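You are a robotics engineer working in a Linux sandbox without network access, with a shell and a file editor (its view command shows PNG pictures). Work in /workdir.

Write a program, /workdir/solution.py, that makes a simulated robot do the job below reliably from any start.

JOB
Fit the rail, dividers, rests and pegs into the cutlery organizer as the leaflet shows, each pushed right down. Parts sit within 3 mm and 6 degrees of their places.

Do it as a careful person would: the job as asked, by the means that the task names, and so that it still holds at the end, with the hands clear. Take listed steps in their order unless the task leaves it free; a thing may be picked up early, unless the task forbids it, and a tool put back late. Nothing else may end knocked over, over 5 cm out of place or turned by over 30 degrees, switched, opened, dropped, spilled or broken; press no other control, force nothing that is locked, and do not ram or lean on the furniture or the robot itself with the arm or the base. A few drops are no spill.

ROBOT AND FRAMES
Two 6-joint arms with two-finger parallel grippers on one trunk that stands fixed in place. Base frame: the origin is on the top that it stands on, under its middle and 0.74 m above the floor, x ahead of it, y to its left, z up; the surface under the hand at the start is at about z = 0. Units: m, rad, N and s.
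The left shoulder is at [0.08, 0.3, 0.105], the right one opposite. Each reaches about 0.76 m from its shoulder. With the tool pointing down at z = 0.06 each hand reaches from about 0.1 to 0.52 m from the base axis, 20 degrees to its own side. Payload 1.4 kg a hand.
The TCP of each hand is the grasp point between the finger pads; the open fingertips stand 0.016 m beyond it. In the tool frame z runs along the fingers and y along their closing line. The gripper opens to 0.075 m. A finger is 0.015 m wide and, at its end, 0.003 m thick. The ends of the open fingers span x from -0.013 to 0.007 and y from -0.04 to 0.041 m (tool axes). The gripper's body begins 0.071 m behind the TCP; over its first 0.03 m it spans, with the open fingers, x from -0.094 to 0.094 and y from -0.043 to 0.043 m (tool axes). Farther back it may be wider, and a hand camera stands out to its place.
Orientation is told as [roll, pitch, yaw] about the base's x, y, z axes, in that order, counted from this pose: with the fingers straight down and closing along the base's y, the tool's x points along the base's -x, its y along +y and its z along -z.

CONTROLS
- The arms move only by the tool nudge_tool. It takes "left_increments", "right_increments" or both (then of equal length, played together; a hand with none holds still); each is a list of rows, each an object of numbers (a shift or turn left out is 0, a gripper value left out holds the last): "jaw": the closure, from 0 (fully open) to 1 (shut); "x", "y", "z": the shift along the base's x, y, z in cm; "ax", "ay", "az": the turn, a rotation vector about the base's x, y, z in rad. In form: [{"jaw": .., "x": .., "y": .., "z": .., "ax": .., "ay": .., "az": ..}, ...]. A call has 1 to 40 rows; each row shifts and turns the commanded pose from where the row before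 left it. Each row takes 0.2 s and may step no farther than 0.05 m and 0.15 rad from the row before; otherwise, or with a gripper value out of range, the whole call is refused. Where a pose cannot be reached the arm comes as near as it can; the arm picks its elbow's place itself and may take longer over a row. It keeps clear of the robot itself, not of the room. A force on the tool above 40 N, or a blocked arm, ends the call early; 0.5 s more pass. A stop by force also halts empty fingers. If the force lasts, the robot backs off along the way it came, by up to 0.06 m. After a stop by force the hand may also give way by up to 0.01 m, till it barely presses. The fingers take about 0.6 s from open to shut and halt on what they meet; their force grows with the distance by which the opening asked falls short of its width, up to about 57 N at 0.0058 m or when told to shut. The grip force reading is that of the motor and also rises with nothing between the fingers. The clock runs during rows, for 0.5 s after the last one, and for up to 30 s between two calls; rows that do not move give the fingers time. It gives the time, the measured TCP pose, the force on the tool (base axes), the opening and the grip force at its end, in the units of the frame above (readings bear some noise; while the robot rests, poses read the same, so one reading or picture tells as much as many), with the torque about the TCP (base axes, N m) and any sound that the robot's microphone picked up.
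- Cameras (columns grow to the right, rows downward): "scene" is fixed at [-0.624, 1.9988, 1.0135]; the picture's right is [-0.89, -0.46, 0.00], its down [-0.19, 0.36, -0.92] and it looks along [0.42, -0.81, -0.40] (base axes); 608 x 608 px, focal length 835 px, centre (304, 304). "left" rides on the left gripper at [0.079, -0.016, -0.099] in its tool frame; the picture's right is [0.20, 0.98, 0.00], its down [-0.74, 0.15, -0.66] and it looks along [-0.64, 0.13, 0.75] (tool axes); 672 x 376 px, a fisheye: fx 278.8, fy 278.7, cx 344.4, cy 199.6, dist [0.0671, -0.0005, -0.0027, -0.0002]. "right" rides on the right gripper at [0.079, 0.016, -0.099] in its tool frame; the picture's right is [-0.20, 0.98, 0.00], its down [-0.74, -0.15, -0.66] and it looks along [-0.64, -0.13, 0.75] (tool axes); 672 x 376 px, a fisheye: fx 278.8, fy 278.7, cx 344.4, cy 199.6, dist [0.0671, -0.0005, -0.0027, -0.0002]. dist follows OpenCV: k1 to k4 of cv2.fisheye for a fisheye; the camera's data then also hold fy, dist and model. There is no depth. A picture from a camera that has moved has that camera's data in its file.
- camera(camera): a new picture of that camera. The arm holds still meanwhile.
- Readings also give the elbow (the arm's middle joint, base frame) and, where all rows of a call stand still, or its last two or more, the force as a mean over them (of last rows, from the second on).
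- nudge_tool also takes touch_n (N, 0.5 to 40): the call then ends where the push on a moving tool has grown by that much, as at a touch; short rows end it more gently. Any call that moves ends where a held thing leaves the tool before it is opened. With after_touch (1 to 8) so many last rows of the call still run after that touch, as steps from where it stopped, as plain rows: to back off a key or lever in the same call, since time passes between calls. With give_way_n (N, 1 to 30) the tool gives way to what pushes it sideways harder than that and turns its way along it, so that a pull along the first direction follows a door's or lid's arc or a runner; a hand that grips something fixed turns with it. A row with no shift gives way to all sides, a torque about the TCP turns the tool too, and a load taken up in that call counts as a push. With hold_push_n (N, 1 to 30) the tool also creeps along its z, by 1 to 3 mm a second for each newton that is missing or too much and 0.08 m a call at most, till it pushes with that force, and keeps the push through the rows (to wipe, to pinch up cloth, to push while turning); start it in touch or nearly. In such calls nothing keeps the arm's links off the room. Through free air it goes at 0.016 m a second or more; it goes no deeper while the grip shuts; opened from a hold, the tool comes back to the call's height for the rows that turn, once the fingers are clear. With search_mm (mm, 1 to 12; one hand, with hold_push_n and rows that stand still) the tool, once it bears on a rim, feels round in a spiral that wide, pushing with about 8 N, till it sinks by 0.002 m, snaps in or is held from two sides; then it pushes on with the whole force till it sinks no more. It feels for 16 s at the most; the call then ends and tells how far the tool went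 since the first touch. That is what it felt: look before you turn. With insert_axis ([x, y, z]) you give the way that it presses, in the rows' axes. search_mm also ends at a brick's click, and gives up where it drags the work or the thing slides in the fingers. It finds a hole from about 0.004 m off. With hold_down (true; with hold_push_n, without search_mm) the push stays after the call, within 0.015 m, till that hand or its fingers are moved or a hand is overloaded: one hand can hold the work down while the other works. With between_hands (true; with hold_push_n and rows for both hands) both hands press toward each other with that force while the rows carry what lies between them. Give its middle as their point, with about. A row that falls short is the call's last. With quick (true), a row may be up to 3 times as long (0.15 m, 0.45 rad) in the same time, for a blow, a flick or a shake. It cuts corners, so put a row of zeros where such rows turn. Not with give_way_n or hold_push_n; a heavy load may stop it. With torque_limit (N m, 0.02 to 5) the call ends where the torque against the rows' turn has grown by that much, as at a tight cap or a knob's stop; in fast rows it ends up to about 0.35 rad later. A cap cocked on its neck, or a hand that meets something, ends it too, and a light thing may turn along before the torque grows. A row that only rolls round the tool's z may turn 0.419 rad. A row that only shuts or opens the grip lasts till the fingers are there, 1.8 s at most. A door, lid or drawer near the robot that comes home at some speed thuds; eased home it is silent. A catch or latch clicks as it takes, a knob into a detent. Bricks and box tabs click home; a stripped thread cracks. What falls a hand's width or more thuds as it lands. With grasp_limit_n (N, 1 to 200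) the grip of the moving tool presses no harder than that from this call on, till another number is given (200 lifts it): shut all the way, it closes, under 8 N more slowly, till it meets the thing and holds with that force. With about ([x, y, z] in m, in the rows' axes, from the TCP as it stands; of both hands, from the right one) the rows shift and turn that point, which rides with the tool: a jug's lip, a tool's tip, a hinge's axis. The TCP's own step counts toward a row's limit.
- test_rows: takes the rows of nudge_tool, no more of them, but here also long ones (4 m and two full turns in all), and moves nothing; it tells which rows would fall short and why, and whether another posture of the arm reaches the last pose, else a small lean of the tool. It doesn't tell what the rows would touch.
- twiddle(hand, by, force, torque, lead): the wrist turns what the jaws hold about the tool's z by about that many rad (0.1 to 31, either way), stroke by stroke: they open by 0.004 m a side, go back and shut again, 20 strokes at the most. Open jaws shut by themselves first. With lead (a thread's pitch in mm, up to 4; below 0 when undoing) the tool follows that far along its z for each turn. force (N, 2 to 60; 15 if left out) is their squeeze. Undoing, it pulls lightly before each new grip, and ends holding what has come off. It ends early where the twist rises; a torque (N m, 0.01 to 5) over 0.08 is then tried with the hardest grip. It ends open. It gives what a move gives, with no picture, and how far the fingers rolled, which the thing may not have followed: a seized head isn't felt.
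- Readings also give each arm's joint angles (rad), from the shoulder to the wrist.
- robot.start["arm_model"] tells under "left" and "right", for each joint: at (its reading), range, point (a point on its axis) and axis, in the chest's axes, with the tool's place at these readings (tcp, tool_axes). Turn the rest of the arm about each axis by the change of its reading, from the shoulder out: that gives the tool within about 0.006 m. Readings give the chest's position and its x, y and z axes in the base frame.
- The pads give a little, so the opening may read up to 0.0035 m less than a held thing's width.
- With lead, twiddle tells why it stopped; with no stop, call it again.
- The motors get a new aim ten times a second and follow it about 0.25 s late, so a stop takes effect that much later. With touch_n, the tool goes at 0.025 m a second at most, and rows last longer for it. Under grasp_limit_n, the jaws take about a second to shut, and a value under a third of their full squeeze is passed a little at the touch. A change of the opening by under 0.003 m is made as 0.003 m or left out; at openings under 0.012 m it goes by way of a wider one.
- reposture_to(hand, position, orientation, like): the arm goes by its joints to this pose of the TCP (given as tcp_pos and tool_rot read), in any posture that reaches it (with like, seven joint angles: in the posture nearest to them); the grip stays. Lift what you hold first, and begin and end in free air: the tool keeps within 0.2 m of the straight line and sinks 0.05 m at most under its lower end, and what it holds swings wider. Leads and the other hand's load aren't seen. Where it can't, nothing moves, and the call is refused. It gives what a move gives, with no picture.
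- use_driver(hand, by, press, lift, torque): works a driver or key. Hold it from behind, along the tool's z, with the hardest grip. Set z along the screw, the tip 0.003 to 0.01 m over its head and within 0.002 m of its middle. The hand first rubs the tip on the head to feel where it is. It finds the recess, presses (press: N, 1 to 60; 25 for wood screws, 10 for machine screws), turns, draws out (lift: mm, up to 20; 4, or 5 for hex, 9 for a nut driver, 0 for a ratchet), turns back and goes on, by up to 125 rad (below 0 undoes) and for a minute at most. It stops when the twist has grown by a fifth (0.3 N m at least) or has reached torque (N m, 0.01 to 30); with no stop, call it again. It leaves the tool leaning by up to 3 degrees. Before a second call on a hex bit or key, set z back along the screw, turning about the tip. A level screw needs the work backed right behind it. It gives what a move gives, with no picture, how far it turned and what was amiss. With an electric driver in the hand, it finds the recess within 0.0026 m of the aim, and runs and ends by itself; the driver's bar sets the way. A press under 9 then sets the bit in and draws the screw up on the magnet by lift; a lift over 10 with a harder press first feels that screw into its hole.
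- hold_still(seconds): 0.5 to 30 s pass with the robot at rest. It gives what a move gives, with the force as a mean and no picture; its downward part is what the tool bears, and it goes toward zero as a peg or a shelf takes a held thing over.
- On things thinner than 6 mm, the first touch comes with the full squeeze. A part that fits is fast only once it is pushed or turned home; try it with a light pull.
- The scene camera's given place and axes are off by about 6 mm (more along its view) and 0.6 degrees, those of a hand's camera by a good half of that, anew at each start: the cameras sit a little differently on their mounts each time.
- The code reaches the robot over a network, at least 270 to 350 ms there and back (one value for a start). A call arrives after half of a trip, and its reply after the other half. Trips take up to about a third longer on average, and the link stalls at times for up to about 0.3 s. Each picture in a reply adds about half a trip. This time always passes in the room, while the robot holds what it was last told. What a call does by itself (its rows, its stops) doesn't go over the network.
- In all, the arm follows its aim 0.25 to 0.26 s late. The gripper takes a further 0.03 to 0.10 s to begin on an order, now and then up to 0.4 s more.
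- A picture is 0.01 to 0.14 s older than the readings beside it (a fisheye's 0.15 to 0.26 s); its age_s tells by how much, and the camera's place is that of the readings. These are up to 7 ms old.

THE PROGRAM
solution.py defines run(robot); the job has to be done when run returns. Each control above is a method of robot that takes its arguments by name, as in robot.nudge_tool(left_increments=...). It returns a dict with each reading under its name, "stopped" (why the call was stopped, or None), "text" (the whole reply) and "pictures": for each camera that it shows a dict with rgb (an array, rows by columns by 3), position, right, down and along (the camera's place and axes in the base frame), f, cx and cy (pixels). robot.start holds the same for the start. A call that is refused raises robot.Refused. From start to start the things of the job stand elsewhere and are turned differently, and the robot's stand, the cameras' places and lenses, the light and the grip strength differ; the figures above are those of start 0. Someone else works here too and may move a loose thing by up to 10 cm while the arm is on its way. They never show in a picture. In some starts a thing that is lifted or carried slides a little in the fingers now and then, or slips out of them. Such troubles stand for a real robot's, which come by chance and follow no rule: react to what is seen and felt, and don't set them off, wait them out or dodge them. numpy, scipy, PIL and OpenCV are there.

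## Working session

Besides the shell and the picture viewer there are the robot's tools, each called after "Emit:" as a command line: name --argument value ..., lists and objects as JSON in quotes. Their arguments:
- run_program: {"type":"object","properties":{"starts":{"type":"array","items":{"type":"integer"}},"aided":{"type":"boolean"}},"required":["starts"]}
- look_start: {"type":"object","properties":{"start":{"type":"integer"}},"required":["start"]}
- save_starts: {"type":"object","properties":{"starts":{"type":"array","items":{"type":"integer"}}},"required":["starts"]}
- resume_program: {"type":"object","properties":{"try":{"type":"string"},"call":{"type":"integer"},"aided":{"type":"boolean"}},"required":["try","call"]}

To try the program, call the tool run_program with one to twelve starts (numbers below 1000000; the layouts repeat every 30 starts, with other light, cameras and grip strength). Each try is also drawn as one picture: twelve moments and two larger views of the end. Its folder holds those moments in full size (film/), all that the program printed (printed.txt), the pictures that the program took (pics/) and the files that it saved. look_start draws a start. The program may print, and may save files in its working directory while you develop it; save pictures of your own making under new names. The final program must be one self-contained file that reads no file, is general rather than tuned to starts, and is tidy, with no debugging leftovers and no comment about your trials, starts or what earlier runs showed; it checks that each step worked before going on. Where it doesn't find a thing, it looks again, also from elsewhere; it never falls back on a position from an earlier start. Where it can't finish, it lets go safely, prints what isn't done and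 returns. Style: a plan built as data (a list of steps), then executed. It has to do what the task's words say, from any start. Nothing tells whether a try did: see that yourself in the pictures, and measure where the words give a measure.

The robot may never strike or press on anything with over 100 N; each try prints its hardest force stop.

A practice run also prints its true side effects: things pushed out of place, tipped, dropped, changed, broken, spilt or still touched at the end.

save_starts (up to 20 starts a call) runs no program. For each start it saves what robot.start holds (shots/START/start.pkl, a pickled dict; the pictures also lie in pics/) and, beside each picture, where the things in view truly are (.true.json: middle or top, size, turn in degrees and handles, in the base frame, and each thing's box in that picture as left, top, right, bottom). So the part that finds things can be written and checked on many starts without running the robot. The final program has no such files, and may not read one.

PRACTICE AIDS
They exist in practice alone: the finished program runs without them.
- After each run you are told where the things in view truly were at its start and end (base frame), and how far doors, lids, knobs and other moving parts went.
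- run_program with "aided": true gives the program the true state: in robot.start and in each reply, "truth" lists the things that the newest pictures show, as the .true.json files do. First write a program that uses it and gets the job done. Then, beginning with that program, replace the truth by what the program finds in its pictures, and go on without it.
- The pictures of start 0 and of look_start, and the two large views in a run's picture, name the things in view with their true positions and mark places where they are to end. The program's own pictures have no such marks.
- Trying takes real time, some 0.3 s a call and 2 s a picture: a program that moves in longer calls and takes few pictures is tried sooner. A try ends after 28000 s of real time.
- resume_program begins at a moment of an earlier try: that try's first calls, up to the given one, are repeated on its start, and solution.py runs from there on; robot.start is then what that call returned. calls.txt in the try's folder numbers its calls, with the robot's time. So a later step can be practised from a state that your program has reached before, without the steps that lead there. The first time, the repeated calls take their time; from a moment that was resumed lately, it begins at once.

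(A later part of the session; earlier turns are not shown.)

```bash
cd /workdir; cat src/g_bench.py
```

```text
# ---------------------------------------------------------------- looking

CELL = 0.005
TABLE = np.stack(np.meshgrid(np.arange(-0.1, 0.7, CELL), np.arange(-0.95, 0.95, CELL), [0.0]), -1)[:, :, 0]
TABLE_REACH = 0.6
NARROW = 14 * MM
LOOK_LOW, LOOK_HIGH = np.array([-0.9, -0.9, -1.0, -1.2, -1.0, -1.9]), np.array([0.9, 1.1, 1.0, -0.1, 1.0, 1.9])
GRAIN = spread(0.03, 0.1)
SNUG = spread(0.2, 0.2)
NUDGED = spread((0, 0, 1.5), (5, 5, 0))
PLAY_IN_SEAT = {RAIL: spread((0.3, 0.02, 0.1), (0.8, 0.4, 0.05)), LONG_DIVIDER: spread((0.3, 0.02, 0.15), (0.5, 0.4, 0.05)),
                SHORT_DIVIDER: spread((0.3, 0.05, 0.5), (0.5, 0.4, 0.05)), REST: spread((0.1, 0.1, 2), (0.6, 0.6, 0.05)),
                PEG: spread(0.1, (0.6, 0.6, 0.05))}

# What the kit's two stands hold at first: (name, shape, x, y, z in mm).
STOCK = {
    RACK: [("rail", RAIL, 55, RACK_SLOTS[3], 6)] + [("long divider", LONG_DIVIDER, 0, y, 6) for y in RACK_SLOTS[:3]],
    BOARD: [("short divider", SHORT_DIVIDER, 88, y, 6) for y in (-35, 35)]
    + [("peg", PEG, x, y, BOARD_TOP) for x, y in PEG_HOLES],
}

TOPS = {TRAY: RIM * MM, RACK: 50 * MM, BOARD: BOARD_TOP * MM}
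EDGE_WEIGHT = 4
PLAIN = 50  # a thing with fewer edge points in a picture than this is as good as hidden

# The ways in which a loose part can come to rest on the table.
ATTITUDES = {
    REST: [shift(z=PIN * MM), shift(z=BOARD_TOP * MM), shift(z=8.9 * MM) @ turn(x=90 * DEG),
           shift(z=10.3 * MM) @ turn(y=26.8 * DEG)],
    PEG: [shift(z=8.9 * MM) @ turn(x=90 * DEG)],
    **dict.fromkeys((RAIL, LONG_DIVIDER, SHORT_DIVIDER), [shift()]),
}


class View(Picture):
    """A picture by a hand's camera; it holds good till that hand moves."""

    def __init__(self, hand, data):
        super().__init__(data)
        self.hand = hand
        self.cover_gripper(hand.camera.own, hand.opening)

    def pixels(self, points):
        return self.project(carry(inverse(self.hand.camera.frame), points))

    def point_at(self, pixel, height):
        camera = self.hand.camera.frame
        ray = camera[:3, :3] @ self.rays(pixel)
        return camera[:3, 3] + ray * (height - camera[2, 3]) / min(ray[2], -0.05)

    def silhouette(self, shape, frame):
        mask = np.zeros_like(self.blind)
        for box in shape.solids:
            corners = carry(inverse(self.hand.camera.frame) @ frame, list(itertools.product(*box)))
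            if corners[:, 2].min() > 0.005:
                cv2.fillConvexPoly(mask, cv2.convexHull(np.rint(self.project(corners)).astype(np.int32)), 1)
        return mask

    def tint(self, model, frame):
        """How strongly the model's coloured parts show their own tone, at this pose in the camera's frame."""
        layers = np.split(self.levels, len(TONES))
        levels = [layers[TONES.index(shape.tone)][self.silhouette(shape, self.hand.camera.frame @ frame @ local) > self.blind]
                  for shape, local in model if shape.tone != "wood"]
        return sum(map(np.sum, levels)) / (1 + sum(map(len, levels)))

    def table_map(self, height):
        """The table from above, in three channels: whether wood stands this high, and the doubled angle of edges there."""
        wood = np.where(self.rgb[..., 0] > 1.25 * self.rgb[..., 2] + 3, 1, -1).astype(np.float32) * (self.blind == 0)
        low, high = (self.pixels(TABLE + (0, 0, z)).astype(np.float32) for z in (2 * MM, height))
        stands = np.minimum(*(cv2.remap(wood, pixels, None, cv2.INTER_LINEAR) for pixels in (low, high)))
        fine = cv2.resize(high, None, fx=4, fy=4)
        shade = cv2.GaussianBlur(cv2.remap(self.levels[:self.size[1]], fine, None, cv2.INTER_LINEAR), (0, 0), 1)
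        slope = (cv2.Sobel(shade, -1, 1, 0) + 1j * cv2.Sobel(shade, -1, 0, 1)) * cv2.remap(abs(wood), fine, None, cv2.INTER_NEAREST)
        edges = slope ** 2 / (abs(slope) ** 2 + 0.25 ** 2)
        channels = [cv2.GaussianBlur(cv2.resize(part, stands.shape[::-1], interpolation=cv2.INTER_AREA), (0, 0), 0.8)
                    for part in (edges.real, edges.imag)]
        return cv2.merge([stands, *channels]) * (np.linalg.norm(TABLE - self.hand.camera.frame[:3, 3], axis=2) < 0.75)[..., None]

    def walnut_mask(self):
        red, green, blue = cv2.split(cv2.GaussianBlur(self.rgb, (0, 0), 1) + 4)
        mask = ((red * blue > 1.0 * green ** 2) & (red > 1.15 * green) & (self.blind == 0)).astype(np.uint8)
        return cv2.morphologyEx(mask, cv2.MORPH_OPEN, np.ones((3, 3), np.uint8))


class Bench:
    """The things on the table: finds them, and keeps track of them from picture to picture."""

    def __init__(self, robot):
        self.robot, self.belief, self.things = robot, Belief(), []
        self.hands = [Hand(robot, self.belief, name) for name in HANDS]
        self.room = Room(self.hands, self.things)
        self.random = np.random.default_rng(0)
        self.uncalibrated, self.leads, self.middle = list(self.hands), [], 0.0
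        self.tray, self.rack, self.board = (self.add(*kind) for kind in (("organizer", TRAY), ("rack", RACK), ("board", BOARD)))
        for stand in (self.rack, self.board):
            for name, shape, *place in STOCK[stand.shape]:
                self.add(name, shape, stand, pose(np.array(place) * MM))
        for hand in self.hands:
            self.picture(hand, robot.start)

    def add(self, name, shape, parent=None, local=shift(z=-1)):
        """A new thing; till it's found, it is kept out of the way under the table."""
        self.things.append(Thing(self.belief, name, shape, parent, local, SNUG))
        return self.things[-1]

    def picture(self, hand, reply=None):
        data = (reply or self.robot.camera(camera=hand.name))["pictures"][hand.name]
        if hand in self.uncalibrated and hand.opening > FULL_OPENING - 1 * MM:
            guess, jacobian = self.belief.relation(hand.camera, hand.tool)
            doubt = self.belief.doubt(jacobian) + GRAIN
            fit = fit_model(Picture(data), [(FINGERTIPS, np.eye(4))], guess, doubt, UP)
            if fit.support > 0.7:
                self.belief.absorb(jacobian, doubt, twist(fit.frame @ inverse(guess)), fit.information)
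                self.uncalibrated.remove(hand)
        hand.view = View(hand, data)
        return hand.view

    def model(self, thing):
        return [(thing.shape, np.eye(4))] + [(part.shape, part.own) for part in self.things if part.parent is thing]

    def fit(self, view, thing, upset=0):
        """Fit the thing and what it holds, allowing for an upset of this covariance."""
        back = inverse(view.hand.camera.frame)
        guess, jacobian = self.belief.relation(view.hand.camera, thing)
        doubt = self.belief.doubt(jacobian) + adjoint(guess) @ (GRAIN + upset) @ adjoint(guess).T
        others = [(other.shape, other.frame) for other in self.things if thing not in (other, other.parent)]
        screens = [(shape, back @ frame) for shape, frame in others + self.room.robot]
        fit = fit_model(view, self.model(thing), guess, doubt, back[:3, 2], screens)
        fit.upset, fit.news = upset, (jacobian, doubt, twist(fit.frame @ inverse(guess)), fit.information)
        return fit

    def accept(self, thing, fit, least):
        if fit.support < least or fit.count < 25 or fit.cost > 40:
            return False
        thing.blur(fit.upset)
        self.belief.absorb(*fit.news)
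        return True

    def see(self, view, thing, *upsets, least=0.45):
        """Correct the thing's pose by the picture; an upset is believed only if it fits clearly better."""
        best = self.fit(view, thing)
        for upset in upsets:
            if best.support < 0.8 or best.cost > 12:
                wider = self.fit(view, thing, upset)
                if wider.count > PLAIN and wider.merit > max(best.merit + 0.04 + 7 / wider.count, 0.45):
                    best = wider
        return self.accept(thing, best, least)

    def see_ground(self, view, fixture, strict=True):
        """Take the camera's bearings from this fixture, or from any in view if there is none."""
        if fixture is None:
            for other in (self.tray, self.rack, self.board):
                fit = self.fit(view, other)
                if fit.count > 200:
                    self.accept(other, fit, 0.6)
        elif not self.see(view, fixture, NUDGED):
            view.hand.tool.blur(30 * WANDER)
            if not self.see(view, fixture, 4 * NUDGED) and strict:
                raise Lost(fixture)

    def choose(self, view, thing, suppose, guesses, least):
        """Let `suppose` put the thing at each of the guesses in turn, and keep the best if it fits."""
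        def trial(guess):
            suppose(guess)
            return self.fit(view, thing)

        def worth(guess):
            fit = trial(guess)
            return fit.merit + 0.3 * view.tint(self.model(thing), fit.frame)

        saved = self.belief.save()
        fit = trial(max(guesses, key=worth))
        if fit.count > PLAIN and self.accept(thing, fit, least):
            return True
        self.belief.restore(saved)
        return False

    def recognise(self, view, thing, guesses, least):
        """Try the thing at each of these rough poses on the table, which were taken from this picture."""
        def suppose(frame):
            thing.put(None, frame, spread((0.1, 0.1, 30), (100, 100, 0.2), level(frame)))
            guess, jacobian = self.belief.relation(view.hand.camera, thing)
            middle = carry(guess, (thing.shape.low + thing.shape.high) / 2)
            across = unit(np.cross(middle, (0, 1, 0)))
            sight = pose(middle, np.stack([across, np.cross(unit(middle), across), unit(middle)], 1))
            size = norm(thing.shape.high - thing.shape.low) / MM
            blob = spread(2 + 300 / size, (2 + size / 70, 2 + size / 70, 100), sight)
            self.belief.absorb(jacobian, self.belief.doubt(jacobian) + GRAIN, np.zeros(6), inverse(blob))

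        return self.choose(view, thing, suppose, guesses, least)

    def see_load(self, view):
        """Measure how a held part lies in the fingers, between which it may have slid or swivelled."""
        part = view.hand.load

        def slip(degrees, millimetres):
            return spread((0, degrees, 0), (millimetres, 0, millimetres), inverse(part.own))

        def suppose(local):
            part.put(view.hand.tool, local, SNUG)
            part.blur(slip(7, 5))

        if self.fit(view, part).count > PLAIN and not self.see(view, part, slip(2, 1.5), slip(8, 6)):
            self.choose(view, part, suppose, [turn(y=k * 12 * DEG) @ part.own for k in range(-6, 7)], 0.65)

    def sights(self, view, cameras, points, distance, solids=()):
        """How well each camera pose shows each point, from 0 to 1."""
        local = carry(inverse(cameras), points)
        lengths = np.linalg.norm(local, axis=-1)
        steep = np.clip(((cameras[:, None, 2, 3] - points[:, 2]) / lengths - 0.35) / 0.4, 0, 1)
        result = view.open_at(view.project(local)) * steep * np.exp(-3 * np.log(lengths / distance) ** 2)
        result *= np.clip(2.5 * local[..., 2] / lengths - 1, 0, 1)
        for (row, camera), (shape, frame) in itertools.product(zip(result, cameras), solids):
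            row *= ~shape.hides(carry(inverse(frame), points), carry(inverse(frame), camera[:3, 3]))
        return result

    def screens(self, skip=()):
        return self.room.robot + [(thing.shape, thing.frame) for thing in self.things
                                  if thing.parent not in [hand.tool for hand in self.hands] and thing not in skip]

    def look(self, points, distance, weights=None, skip=()):
        """Take a picture from where a camera best shows the points from about this distance."""
        weights = np.full(len(points), 1 / len(points)) if weights is None else weights / weights.sum()
        options = []
        for hand in self.hands:
            joints = self.random.uniform(LOOK_LOW, LOOK_HIGH, (12000, 6))
            joints[:, 0] += math.atan2(*(weights @ points - hand.foot)[1::-1])
            cameras = hand.true_pose(joints) @ hand.camera.own
            toward = weights @ points - cameras[:, :3, 3]
            promise = (unit(toward) * cameras[:, :3, 2]).sum(1) - unit(toward)[:, 2]
            promise -= abs(np.log(np.linalg.norm(toward, axis=1) / distance)) + 9 * (hand.slack(joints) < 0.06)
            joints, cameras = (both[np.argsort(-promise)[:400]] for both in (joints, cameras))
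            toll = 0.03 * np.linalg.norm(joints - hand.aim, axis=1) + 0.15 * (hand.load is not None) + hand.cramp(joints)
            toll += 9 * (self.room.gap(hand, joints, hand.opening, hand.load_balls(), [hand.load]) < 0.02)
            best = np.argsort(toll - self.sights(hand.view, cameras, points, distance) @ weights)[:12]
            worth = self.sights(hand.view, cameras[best], points, distance, self.screens(skip)) @ weights - toll[best]
            options += [(value, hand, joints[k]) for value, k in zip(worth, best) if value > -1]
        for _, hand, joints in sorted(options, key=lambda option: -option[0])[:4]:
            with contextlib.suppress(Trouble):
                self.room.travel(hand, joints, None if hand.load or hand in self.uncalibrated else NARROW)
                return self.picture(hand)
        raise Trouble("no camera can be brought to look")

    def look_at(self, thing, frame, distance):
        return self.look(carry(frame, thing.shape.corners), distance, skip=self.things)

    def footprint(self, view, fixture):
        """Where on the table the fixture's outline and top edges best match the picture, as (score, pose)."""
        model = self.model(fixture)
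        corners = [carry(local, shape.corners)[:, :2] / CELL for shape, local in model]
        half = round(np.linalg.norm(np.vstack(corners), axis=1).max()) + 4
        inside = np.zeros((2 * half + 1,) * 2, np.uint8)
        for outline in corners:
            cv2.fillConvexPoly(inside, cv2.convexHull(np.rint(outline + half).astype(np.int32)), 1)
        ring = cv2.dilate(inside, np.ones((7, 7), np.uint8)) - inside
        places = np.vstack([carry(local, shape.edges[:, :3]) for shape, local in model])
        ways = np.vstack([shape.edges[:, 3:6] @ local[:3, :3].T for shape, local in model])
        top = abs(places[:, 2] - TOPS[fixture.shape]) < 0.7 * MM
        edges = np.zeros(inside.shape, complex)
        np.add.at(edges, tuple(np.rint(places[top, 1::-1] / CELL + half).astype(int).T), -(ways[top, 0] + 1j * ways[top, 1]) ** 2)
        area, edges = inside / inside.sum() - ring / ring.sum(), EDGE_WEIGHT * edges / top.sum()
        table = np.pad(view.table_map(TOPS[fixture.shape]), ((half, half), (half, half), (0, 0)))
        found = []
        for angle in range(0, 360, 3):
            turned = edges * np.exp(2j * angle * DEG)
            template = cv2.warpAffine(np.dstack([area, turned.real, turned.imag]).astype(np.float32),
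                                      cv2.getRotationMatrix2D((half, half), -angle, 1), inside.shape)
            _, score, _, (column, row) = cv2.minMaxLoc(cv2.matchTemplate(table, template, cv2.TM_CCORR))
            found.append((score, flat(*TABLE[row, column, :2], angle * DEG)))
        return max(found, key=lambda match: match[0])

    def scan(self, fixtures):
        """Look along the table and give the likeliest rough pose of each fixture."""
        matches = [[] for _ in fixtures]
        for y in (0.5, 0.17, -0.17, -0.5):
            view = self.look(np.array([(0.3 + a, y + b, 0) for a in (-0.15, 0, 0.15) for b in (-0.2, 0, 0.2)]), 0.42, skip=self.things)
            for fixture, found in zip(fixtures, matches):
                found.append(self.footprint(view, fixture))
        return [max(found, key=lambda match: match[0])[1] for found in matches]

    def find_fixture(self, fixture, hint):
        for attempt in range(6):
            if attempt in (2, 4):
                hint, = self.scan([fixture])
            view = self.look_at(fixture, hint, 0.36)
            _, hint = self.footprint(view, fixture)
            if self.recognise(view, fixture, [hint, hint @ turn(z=math.pi)], 0.55):
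                return
        raise Trouble(f"the {fixture.name} can't be found")

    def blobs(self, view, part):
        """Patches of walnut that no known thing explains, as (mask, middle on the table)."""
        mask = view.walnut_mask()
        for thing in self.things:
            if thing is not part and thing.shape.tone == "walnut":
                mask &= 1 - cv2.dilate(view.silhouette(thing.shape, thing.frame), np.ones((7, 7), np.uint8))
        count, labels, stats, middles = cv2.connectedComponentsWithStats(mask)
        found = []
        for k in range(1, count):
            point = view.point_at(middles[k], 0.02)
            area = stats[k, cv2.CC_STAT_AREA] * (norm(point - view.hand.camera.frame[:3, 3]) / view.focal[0] / MM) ** 2
            on_table = -0.09 < point[0] < 0.52 and abs(point[1] - self.middle) < TABLE_REACH + 0.05
            if 250 < area < 4000 and stats[k, cv2.CC_STAT_AREA] > 60 and on_table:
                found.append(((labels == k).astype(np.uint8), point))
        return found

    def likely_poses(self, view, shape, mask):
        """The few resting poses of the shape whose silhouettes best cover the mask."""
        centre, pixel = (shape.low + shape.high) / 2, np.argwhere(mask).mean(0)[::-1]
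        scored = []
        for attitude, angle in itertools.product(ATTITUDES[shape], range(0, 360, 12)):
            frame = turn(z=angle * DEG) @ attitude
            frame = pose(view.point_at(pixel, carry(frame, centre)[2]) - carry(frame, centre)) @ frame
            silhouette = view.silhouette(shape, frame) & (view.blind == 0)
            if angle < 180 or attitude[2, 2] < 0.99:
                scored.append(((silhouette & mask).sum() / (silhouette | mask).sum(), frame))
        return [frame for _, frame in sorted(scored, key=lambda pair: -pair[0])[:8]]

    def find_part(self, part):
        """Search the table for a loose part, outward from where it was last."""
        near = part.frame[:3, 3] * (1, 1, 0)
        part.put(None, shift(*near[:2], -1), SNUG)
        unseen = TABLE[::8, ::8].reshape(-1, 3) + (0, 0, 0.025)
        unseen = unseen[(unseen[:, 0] < 0.5) & (abs(unseen[:, 1] - self.middle) < TABLE_REACH)]
        unseen = unseen[self.room.ball_gaps(np.pad(unseen, ((0, 0), (0, 1))), self.room.solids()) > 0.005]
        weights = np.exp(-np.linalg.norm(unseen - near, axis=1) / 0.08)
        for _ in range(14):
            while self.leads:
                point = self.leads.pop(int(np.argmin([norm(lead - near) for lead in self.leads])))
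                if self.examine(part, point):
                    return
            some = np.argsort(-weights)[:100]
            view = self.look(unseen[some], 0.28, weights[some])
            self.see(view, self.board, NUDGED)
            weights *= 1 - 0.995 * np.minimum(2.5 * self.sights(view, view.hand.camera.frame[None], unseen, 0.28, self.screens())[0], 1)
            self.leads = [point for _, point in self.blobs(view, part)]
        raise Trouble(f"a {part.name} can't be found")

    def examine(self, part, point):
        """Take a close look at a patch of walnut, and tell whether it is this part."""
        for _ in range(2):
            view = self.look(point + 0.02 * np.array([(1, 1, 0), (1, -1, 0), (-1, 1, 0), (-1, -1, 0), (0, 0, 0.8)]), 0.19)
            close = [mask for mask, middle in self.blobs(view, part) if norm(middle - point) < 0.04]
            if not close:
                return False
            if self.recognise(view, part, [frame for mask in close for frame in self.likely_poses(view, part.shape, mask)], 0.5):
                return True
        return False

    def find(self, thing, places):
        """Look for a thing that isn't where it was thought to be; a part may have stayed at one of these places."""
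        if thing.shape in TOPS:
            return self.find_fixture(thing, thing.frame)
        last = thing.frame
        for place in places:
            if place.fixture and norm((place.frame - last)[:3, 3] * (1, 1, 0.4)) < 0.03:
                thing.put(place.fixture, place.local @ place.nearest_turn(last), PLAY_IN_SEAT[thing.shape])
                view = self.look_at(thing, thing.frame, 0.2)
                self.see_ground(view, place.fixture)
                if self.see(view, thing, spread((0, 0, 2), (4, 0.5, 0)), least=0.55):
                    return
        thing.put(None, last, SNUG)
        self.find_part(thing)

    def survey(self):
        """Find the organizer and the two stands, and give the loose rests, which are yet to be found."""
        for hand in self.hands:
            hand.play([np.append(hand.aim[0], hand.home[1:]), hand.home], pace=0.8)
        fixtures = [self.tray, self.rack, self.board]
        for fixture, hint in zip(fixtures, self.scan(fixtures)):
            self.find_fixture(fixture, hint)
        self.middle = (self.rack.frame[1, 3] + self.board.frame[1, 3]) / 2
        front = max(carry(fixture.frame, fixture.shape.corners)[:, 0].max() for fixture in fixtures) + 0.015
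        self.room.fences = [(SURROUNDINGS, shift(y=self.middle)),
                            (LEAFLET, shift(front, self.tray.frame[1, 3]) @ turn(y=LEAFLET_LEAN))]
        return [self.add("rest", REST, None, self.board.frame @ shift(-0.12, 0, -1)) for _ in REST_HOLES]
```

```bash
cd /workdir; cat dev/trace.py dev/tr.sh dev/tp.sh; awk '/=========== rest 3/{f=1} f' runs/023_start40/trace.txt | head -70 | cut -c1-220
```

```text
# ---- development trace (not part of the final program)
import pickle, time, traceback
np.set_printoptions(precision=1,suppress=True,linewidth=200)
LOG=[]; MOVES=[]; STATE=dict(bench=None,calls=0,t=0,truth=None)
OUT=open('trace.txt','w')
def say(*a): print('[%d t%.0f p%d]'%(STATE['calls'],STATE['t'],len(LOG)-1),*a,flush=True,file=OUT)
class Spy:
    def __init__(s,r): s.r=r; s.start=r.start; s.Refused=r.Refused; STATE['truth']=r.start.get('truth')
    def __getattr__(s,n):
        f=getattr(s.r,n)
        def g(**k):
            STATE['calls']+=1; o=f(**k); STATE['t']=o.get('time',STATE['t']); STATE['truth']=o.get('truth',STATE['truth'])
            if o.get('stopped') or 'sound' in o.get('text','') or 'out of reach' in o.get('text',''): say('STOP/SOUND',o.get('stopped'),[l for l in o['text'].split('\n') if not l.startswith(('left_','right_','chest','time'))][:4])
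            return o
        return g
def snap(b,h): return dict(mount=h.camera.own,cam=h.camera.frame,things=[(t.name,t.frame) for t in b.things])
_picture=Bench.picture
def picture(s,h,reply=None):
    v=_picture(s,h,reply); STATE['bench']=s
    LOG.append(dict(hand=h.name,jpg=cv2.imencode('.png',v.rgb.astype(np.uint8))[1],data=dict(f=v.focal[0],fy=v.focal[1],cx=v.centre[0],cy=v.centre[1],dist=v.dist,position=v.given[:3,3],right=v.given[:3,0],down=v.given[:3,1],along=v.given[:3,2]),opening=h.opening,joints=h.joints,truth=STATE['truth'],fits=[],call=STATE['calls'],load=s.things.index(h.load) if h.load else None,**snap(s,h)))
    v.entry=LOG[-1]; return v
Bench.picture=picture
_fit=Bench.fit
def fit(s,v,t,upset=0):
    f=_fit(s,v,t,upset); f.view=v; f.guess=s.belief.relation(v.hand.camera,t)[0]
    v.entry['fits'].append(dict(thing=s.things.index(t),guess=f.guess,frame=f.frame,doubt=f.news[1],support=f.support,count=f.count,cost=f.cost,wide=np.ndim(upset)>0,parents=[s.things.index(u.parent) if u.parent in s.things else None for u in s.things],**snap(s,v.hand))); return f
Bench.fit=fit
_accept=Bench.accept
def accept(s,t,f,least):
    ok=_accept(s,t,f,least); d=twist(inverse(f.guess)@f.frame)
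    say('   fit %s %.2f n%d c%.0f'%(t.name,f.support,f.count,f.cost),np.r_[d[3:]*1000,np.degrees(d[:3])],'WIDE' if np.ndim(f.upset) else '','' if ok else 'REJECT')
    f.view.entry.update(snap(s,f.view.hand)); return ok
Bench.accept=accept
_play=Hand.play
def play(s,path=(),**k):
    before=s.joints
    try: _play(s,path,**k)
    finally: MOVES.append(dict(hand=s.name,before=before,path=np.array(path),aim=s.aim,joints=s.joints,force=s.force,opening=s.opening,call=STATE['calls'],load=s.load.name if s.load else None))
Hand.play=play
def traced(cls,name,fmt=lambda *a,**k:''):
    f=getattr(cls,name)
    def g(s,*a,**k):
        say(name,fmt(*a,**k))
        try: return f(s,*a,**k)
        except Trouble as e: say('TROUBLE in',name,e); raise
    setattr(cls,name,g)
traced(Bench,'find_fixture',lambda t,h:'%s %s'%(t.name,h[:2,3]*1000)); traced(Bench,'find_part',lambda t:'%s %s'%(t.name,t.frame[:3,3]*1000)); traced(Bench,'examine',lambda t,n:n*1000)
_fp=Bench.footprint
def fp(s,v,t):
    r=_fp(s,v,t); say('   footprint %s %.2f'%(t.name,r[0]),r[1][:2,3]*1000,'%.0f'%(yaw_of(r[1])/DEG)); return r
Bench.footprint=fp
def off(h,place): return (misfit(h.load,place.frame)@place.frame[:3,:3]*1000).ravel()
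traced(Job,'fit',lambda st:'=========== '+st.name)
traced(Job,'pick',lambda l:'%s %s cost %.1f at %s tool %s tilt %.2f'%(l.part.name,l.hand.name,l.cost,l.part.frame[:3,3]*1000,l.grip.tool[:3,3]*1000,math.acos(-l.grip.tool[2,2])))
traced(Job,'insert',lambda h,p:'%s %s'%(p.fixture.name if p.fixture else None,p.frame[:3,3]*1000))
def after(cls,name,fmt):
    f=getattr(cls,name)
    def g(s,*a,**k):
        r=f(s,*a,**k); say(name,fmt(s,r,*a,**k)); return r
    setattr(cls,name,g)
after(Job,'watch',lambda s,r,h,p:'%s F%s w%.1f'%(off(h,p),h.force,h.opening*1000))
after(Job,'thread',lambda s,r,h,p,se,g,b:'gate %.0f try %s read %s F%s lag %.0f %s'%(g*1000,se.offset*1000,off(h,p),h.force,h.lag()[1]*1000,'met %s %s'%(r[0].ravel()*1000,r[1]) if r else 'free'))
traced(Search,'jammed',lambda o,e:'JAM')
after(Job,'pick',lambda s,r,l:'done, slid %s w%.1f'%(twist(l.part.own@l.grip.tool)*[57,57,57,1000,1000,1000],l.hand.opening*1000))
after(Planner,'destination',lambda s,r,l:'%s %s'%(r.fixture.name if r.fixture else None,r.frame[:3,3]*1000))
after(Job,'inspect',lambda s,r:[a.name for a,b in r]); traced(Job,'inspect'); traced(Job,'put'); traced(Bench,'find',lambda t,p:t.name); traced(Job,'back_off'); traced(Planner,'plan')
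_back=Job.back_off
def back(s):
    STATE['troubles']=STATE.get('troubles',0)+1
    if STATE['troubles']>LIMIT: raise RuntimeError('development limit')
    _back(s)
Job.back_off=back; LIMIT=10
def dump():
    pickle.dump(LOG,open('log.pkl','wb')); pickle.dump(MOVES,open('moves.pkl','wb'))
    for t in STATE['bench'].things: say('END',t.name,(carry(t.frame,(t.shape.low+t.shape.high)/2)*1000),'yaw %.1f tilt %.1f'%(yaw_of(t.frame)/DEG,math.acos(min(1,t.frame[2,2]))/DEG))
    print('cpu %.0f'%time.process_time(),'pictures',len(LOG),'troubles',STATE.get('troubles',1)-1,'jams',open('trace.txt').read().count('JAM'))
_run=run
NAMES={RAIL:'cross rail',LONG_DIVIDER:'long divider',SHORT_DIVIDER:'short divider',PEG:'dish peg',REST:'cutlery rest'}
def judge(robot):
    T=robot.camera(camera='scene').get('truth')
    if not T: return
    T=T+[u for e in LOG[-3:] for u in e['truth']]
    pickle.dump(T,open('end.pkl','wb'))
    t=[t for t in T if t['name']=='cutlery organizer'][0]; F=inverse(flat(*t['centre'][:2],t['yaw']*DEG)); bad=[]; worst=[0,0]
    for st in PLAN:
        C=[(norm(carry(F,u['centre'])[:2]*1000-(st.x,st.y)),u) for u in T if u['name']==NAMES[st.shape]]
        if not C: bad.append(st.name+'?'); continue
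        d,u=min(C,key=lambda c:c[0]); a=0 if st.shape is PEG else abs((u['yaw']-t['yaw']-st.yaw+90)%180-90); z=u['centre'][2]*1000-{PEG:43,REST:25}.get(st.shape,37)
        if d>3 or a>5 or abs(z)>1.5: bad.append('%s(%.0f,%.0f,%.0f)'%(st.name,d,a,z))
        else: worst=np.maximum(worst,(d,a))
    print('JUDGE','OK' if not bad else 'BAD '+' '.join(bad[:4])+' n%d'%len(bad),worst)
def run(robot):
    try:
        try: _run(Spy(robot))
        finally: judge(robot)
    except Exception as e: say(traceback.format_exc()); print('CRASH',repr(e))
    finally: dump()
#!/bin/bash
# tr.sh RUN_START from-pattern lines
f=/workdir/runs/${1%_*}_start${1#*_}/trace.txt
grep -v "footprint\|   fit .*[^T]$\|\] put $\|\] plan $\|TROUBLE in put\| sink " $f | grep -v "^ *File\|^   [^f]*$\|^    \|END" | awk "/$2/{p=1} p" | head -${3:-40} | sed 's/  */ /g; s/\[ /[/g; s/ t[0-9]* p/ p/' | cut -c1-${4:-150}
#!/bin/bash
# tp.sh RUN_START firstpic lastpic
f=/workdir/runs/${1%_*}_start${1#*_}/trace.txt
grep -v footprint $f | awk -v a=$2 -v b=$3 '/^\[/{n=substr($3,2)+0; if(n>=a&&n<=b)print}' | sed 's/  */ /g; s/\[ /[/g; s/ t[0-9]* p/ p/' | cut -c1-${4:-140}
[454 t1229 p106] fit =========== rest 3
[454 t1229 p106] plan 
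[454 t1229 p106] pick rest right cost 10.0 at [ 199.7 -221.7   10.1] tool [-6.  0. 27.] tilt 0.20
[456 t1234 p107]    fit organizer 0.81 n571 c2 [ 0.  -0.1 -2.4  0.1  0.3 -0. ]  
[456 t1234 p107]    fit board 0.64 n899 c8 [ 0.3 -0.6 -0.1  0.1  0.   0. ]  
[456 t1234 p107]    fit rest 0.58 n235 c3 [ 6.4  1.7  0.2 -0.  -0.  -0.3] WIDE 
[458 t1238 p108]    fit organizer 0.82 n458 c1 [ 0.3  0.2 -0.4  0.   0.   0. ]  
[458 t1238 p108]    fit board 0.60 n900 c5 [-0.2 -0.4 -0.   0.   0.  -0.1]  
[458 t1238 p108]    fit rest 0.47 n241 c5 [ 0.3 -0.4  0.  -0.  -0.   0.1]  
[462 t1246 p109]    fit rest 0.77 n69 c12 [-3.8 -0.1  3.   0.2  1.4 -0.1]  
[464 t1252 p110]    fit rest 0.62 n114 c5 [ 3.2 -0.2 -0.6 -0.1 -2.8  0. ] WIDE 
[464 t1252 p110] pick done, slid [-0.1 -1.5  0.1  1.  -0.3 -3.2] w17.1
[464 t1252 p110] put 
[464 t1252 p110] destination organizer [294.2  57.1  15.1]
[465 t1257 p110] insert organizer [294.2  57.1  15.1]
[466 t1257 p111]    fit organizer 0.78 n900 c3 [ 0.3  1.1  0.7 -0.  -0.3  0.2]  
[466 t1257 p111]    fit rest 0.51 n113 c4 [-0.1 -0.  -0.2 -0.  -0.2  0.2]  
[466 t1257 p111] watch [-0.7 -0.3 81.8 -0.7 -0.3 81.4] F[1.5 1.6 0.7] w17.1
[469 t1266 p112]    fit organizer 0.75 n900 c2 [-0.5 -0.6 -0.3  0.1 -0.  -0.1]  
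[469 t1266 p112]    fit rest 0.53 n113 c1 [-0.1  0.   0.   0.1 -0.1  0.1]  
[469 t1266 p112] watch [ 1.2  0.1 48.8  1.2  0.2 48.8] F[-1.9 -2.3 -1.3] w17.1
[478 t1290 p112] thread gate 44 try [0. 0. 0.] read [-0.2 -0.1 39.6 -0.2 -0.2 39.9] F[-1.1 -2.9 10. ] lag -5 met [-0.2 -0.3 40.2 -0.2 -0.3 40.3] [0, 1]
[479 t1290 p113]    fit organizer 0.75 n900 c1 [ 0.4 -0.2 -0.7 -0.   0.   0. ]  
[479 t1290 p113]    fit rest 0.60 n113 c0 [ 0.   0.   0.  -0.  -0.   0.1]  
[479 t1290 p113] watch [-0.6  0.1 40.3 -0.6  0.  40.6] F[-1.1 -2.9 10. ] w17.1
[479 t1290 p113] jammed JAM
[481 t1294 p114]    fit organizer 0.74 n900 c10 [ 0.4 -0.1  1.3 -0.1 -0.2  0. ]  
[481 t1294 p114]    fit rest 0.56 n113 c0 [-0.  0.  0.  0.  0.  0.]  
[481 t1294 p114] watch [ 0.5 -0.2 47.6  0.5 -0.3 47.6] F[-2.5 -3.3 -1.6] w17.1
[487 t1311 p114] thread gate 44 try [0.2 0.4 0. ] read [ 0.  -0.3 39.2  0.  -0.4 39.5] F[-1.2 -2.5  7.5] lag -5 met [-0.1 -0.3 39.8 -0.1 -0.4 39.9] [0, 1]
[488 t1311 p115]    fit organizer 0.76 n900 c10 [-0.8 -0.1 -1.3  0.1  0.1 -0. ]  
[488 t1311 p115]    fit rest 0.64 n114 c0 [ 0.   0.   0.  -0.   0.   0.1]  
[488 t1311 p115] watch [ 0.7 -0.2 40.3  0.7 -0.2 40.7] F[-1.2 -2.5  7.5] w17.1
[488 t1311 p115] jammed JAM
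[490 t1314 p116]    fit organizer 0.75 n900 c12 [ 0.7 -0.1  1.3 -0.  -0.2  0. ]  
[490 t1314 p116]    fit rest 0.58 n113 c0 [-0.   0.   0.1  0.   0.   0. ]  
[490 t1314 p116] watch [ 1.4 -0.3 49.1  1.4 -0.3 49.3] F[-2.1 -3.4 -1.9] w17.1
[496 t1331 p116] thread gate 44 try [ 0.7  0.6 -0. ] read [ 0.9  0.3 39.2  0.9  0.3 39.5] F[1.  1.1 9.9] lag -8 met [ 0.7  0.8 39.5  0.7  0.8 39.5] [0, 1]
[497 t1331 p117]    fit organizer 0.74 n900 c2 [-0.4  0.3 -1.3  0.1  0.1  0. ]  
[497 t1331 p117]    fit rest 0.66 n113 c0 [ 0. -0.  0. -0.  0.  0.]  
[497 t1331 p117] watch [ 1.1  0.2 40.3  1.1  0.1 40.8] F[1.  1.1 9.9] w17.1
[497 t1331 p117] jammed JAM
[499 t1334 p118]    fit organizer 0.75 n900 c6 [ 0.2 -0.   1.  -0.  -0.1 -0. ]  
[499 t1334 p118]    fit rest 0.59 n113 c0 [-0.  -0.   0.1  0.  -0.  -0. ]  
[499 t1334 p118] watch [ 1.7  0.  48.6  1.7 -0.1 48.9] F[-1.6 -4.1 -2.2] w17.1
[505 t1351 p118] thread gate 44 try [-1.2  0.4  0. ] read [-1.6  0.  39.7 -1.6 -0.1 40. ] F[2.1 3.3 7.5] lag -5 met [-0.9  0.5 40.8 -0.9  0.6 40.9] [0, 1]
[506 t1351 p119]    fit organizer 0.72 n900 c2 [-0.8 -0.2 -0.8 -0.   0.1 -0. ]  
[506 t1351 p119]    fit rest 0.60 n114 c0 [ 0. -0. -0. -0.  0.  0.]  
[506 t1351 p119] watch [-0.8  0.2 40.5 -0.8  0.1 40.8] F[2.1 3.3 7.5] w17.1
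[506 t1351 p119] jammed JAM
[508 t1354 p120]    fit organizer 0.73 n900 c13 [ 0.9  0.7  0.9 -0.  -0.1  0.1]  
[508 t1354 p120]    fit rest 0.64 n113 c0 [ 0. -0.  0. -0.  0.  0.]  
[508 t1354 p120] watch [-0.2  0.1 48.  -0.2  0.1 48.4] F[-2.  -2.1 -2.2] w17.1
[520 t1387 p120] thread gate 44 try [ 1.5 -0.5 -0. ] read [ 2.  -0.8 15.4  2.  -0.9 15.7] F[-1.8 -1.8 -0.9] lag -6 free
[521 t1387 p121]    fit organizer 0.69 n900 c4 [-0.  -1.2  0.7  0.  -0.2  0. ]  
[521 t1387 p121] watch [ 2.1  0.3 14.9  2.1  0.2 15. ] F[-1.8 -1.8 -0.9] w17.1
[529 t1409 p121] thread gate 10 try [0. 0. 0.] read [-0.2 -0.2  5.2 -0.2 -0.3  5.4] F[1.  3.9 7.5] lag -3 met [ 0.3 -0.4  5.7  0.3 -0.4  5.8] [0, 1]
[530 t1409 p122]    fit organizer 0.67 n900 c4 [-0.9  0.6 -1.3  0.1  0.1  0. ]  
[530 t1409 p122] watch [ 0.7 -0.8  6.4  0.7 -0.8  6.6] F[1.  3.9 7.5] w17.1
[530 t1409 p122] jammed JAM
[532 t1416 p123]    fit organizer 0.67 n900 c5 [ 0.3 -1.   1.  -0.1 -0.2 -0.1]  
[532 t1416 p123]    fit rest 0.62 n113 c0 [ 0. -0.  0. -0.  0.  0.]  
[532 t1416 p123] watch [-1.  -0.  45.3 -1.  -0.  45. ] F[ 0.4 -0.2 -1.7] w17.1
[547 t1457 p123] thread gate 44 try [ 1.5 -0.5 -0. ] read [ 2.7 -0.2 15.4  2.7 -0.2 15.5] F[-1.7 -3.6 -0.7] lag -2 free
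[548 t1457 p124]    fit organizer 0.65 n900 c2 [ 0.2  0.9 -0.2 -0.  -0.   0.2]  
[548 t1457 p124] watch [ 2.6 -1.  15.6  2.6 -1.1 15.7] F[-1.7 -3.6 -0.7] w17.1
[550 t1460 p125]    fit organizer 0.66 n900 c6 [ 0.  -0.3  0.6 -0.  -0.1  0. ]  
[550 t1460 p125] watch [ 1.   0.2 14.6  1.   0.  14.8] F[0.2 1.2 0.3] w17.1
[559 t1485 p125] thread gate 10 try [-0.3  0.5 -0. ] read [0.2 0.6 4.9 0.2 0.5 5.1] F[-1.7 -2.   7.4] lag -3 met [0.2 0.2 5.6 0.2 0.1 5.8] [0, 1]
[560 t1485 p126]    fit organizer 0.67 n900 c10 [-0.5  0.2 -1.5  0.1  0.1 -0. ]  
```

```bash
cd /workdir/dev; cat show.py; COLS=2 CROP=220,120,480,330 python3 show.py 023_40 2 109 110 113 113r 122r 122 2>&1 | tail -5
```

```text
from lib import *
SH={'organizer':TRAY,'rack':RACK,'board':BOARD,'rail':RAIL,'long divider':LONG_DIVIDER,'short divider':SHORT_DIVIDER,'peg':PEG,'rest':REST}
def rundir(run): return '/workdir/runs/%s_start%s'%tuple(run.split('_'))
def load(run,f='log'): return pickle.load(open(rundir(run)+f'/{f}.pkl','rb'))
def pic(e):
    d=dict(e['data'],rgb=cv2.imdecode(e['jpg'],1)); p=Picture(d); p.cover_gripper(e['mount'],e['opening']); return p
class N: pass
def view(e,cam=None):
    h=N(); h.camera=N(); h.camera.own=e['mount']; h.camera.frame=e['cam'] if cam is None else cam; h.opening=e['opening']
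    return View(h,dict(e['data'],rgb=cv2.imdecode(e['jpg'],1)))
def draw(L,i,k=1.3,crop=None,lines=True):
    e=L[i]; p=pic(e); C=inverse(e['cam'])
    al=[(SH[n],C@f) for n,f in e['things'] if f[2,3]>-0.5]
    return overlay(p,[(s,f,(0,255,0) if j<3 else(0,0,255),C[:3,2],al[:j]+al[j+1:]) for j,(s,f) in enumerate(al)] if lines else [],k=k,crop=crop,label=str(i))
def model_of(f):
    T=f['things']; k=f['thing']; return [(SH[T[k][0]],I4)]+[(SH[n],inverse(T[k][1])@g) for (n,g),p in zip(T,f['parents']) if p==k]
def screens_of(f):
    T=f['things']; k=f['thing']; C=inverse(f['cam']); return [(SH[n],C@g) for j,((n,g),p) in enumerate(zip(T,f['parents'])) if j!=k and p!=k]
def backing(e,f,k=1.0,crop=None,label=''):
    p=pic(e); C=inverse(f['cam']); c=Contour(p,model_of(f),f['frame'],C[:3,2],screens_of(f),900)
    im=overlay(p,[],k=k)
    if len(c.places)>=12:
        px,nr,_=c.at(f['frame']); off,cl=p.find_edges(px,nr,c.signed,c.layer,1.2); s=np.minimum(2*cl,1)*np.exp(-0.5*(off/0.6)**2)
        for (u,v),q,sg in zip((px+0.5)*k-0.5,s,c.signed): cv2.circle(im,(int(round(u)),int(round(v))),1,(0,255,0) if q>0.5 else (0,0,255) if sg else (255,0,255),-1)
    if crop: x0,y0,x1,y1=[int(v*k) for v in crop]; im=im[y0:y1,x0:x1].copy()
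    cv2.putText(im,'%s %.2f n%d'%(label,f['support'],f['count']),(5,15),0,0.5,(0,255,255),1); return im
if __name__=='__main__':
    L=load(sys.argv[1]); print(len(L))
    k=float(sys.argv[2]); crop=eval(os.environ.get('CROP','None'))
    one=lambda i: backing(L[int(i.split(':')[0])],L[int(i.split(':')[0])]['fits'][int(i.split(':')[1])],k,crop,i) if ':' in i else draw(L,int(i.rstrip('r')),k,crop,not i.endswith('r'))
    mont([one(i) for i in sys.argv[3:]],'/workdir/pics/a.png',int(os.environ.get('COLS',2)))
242
```

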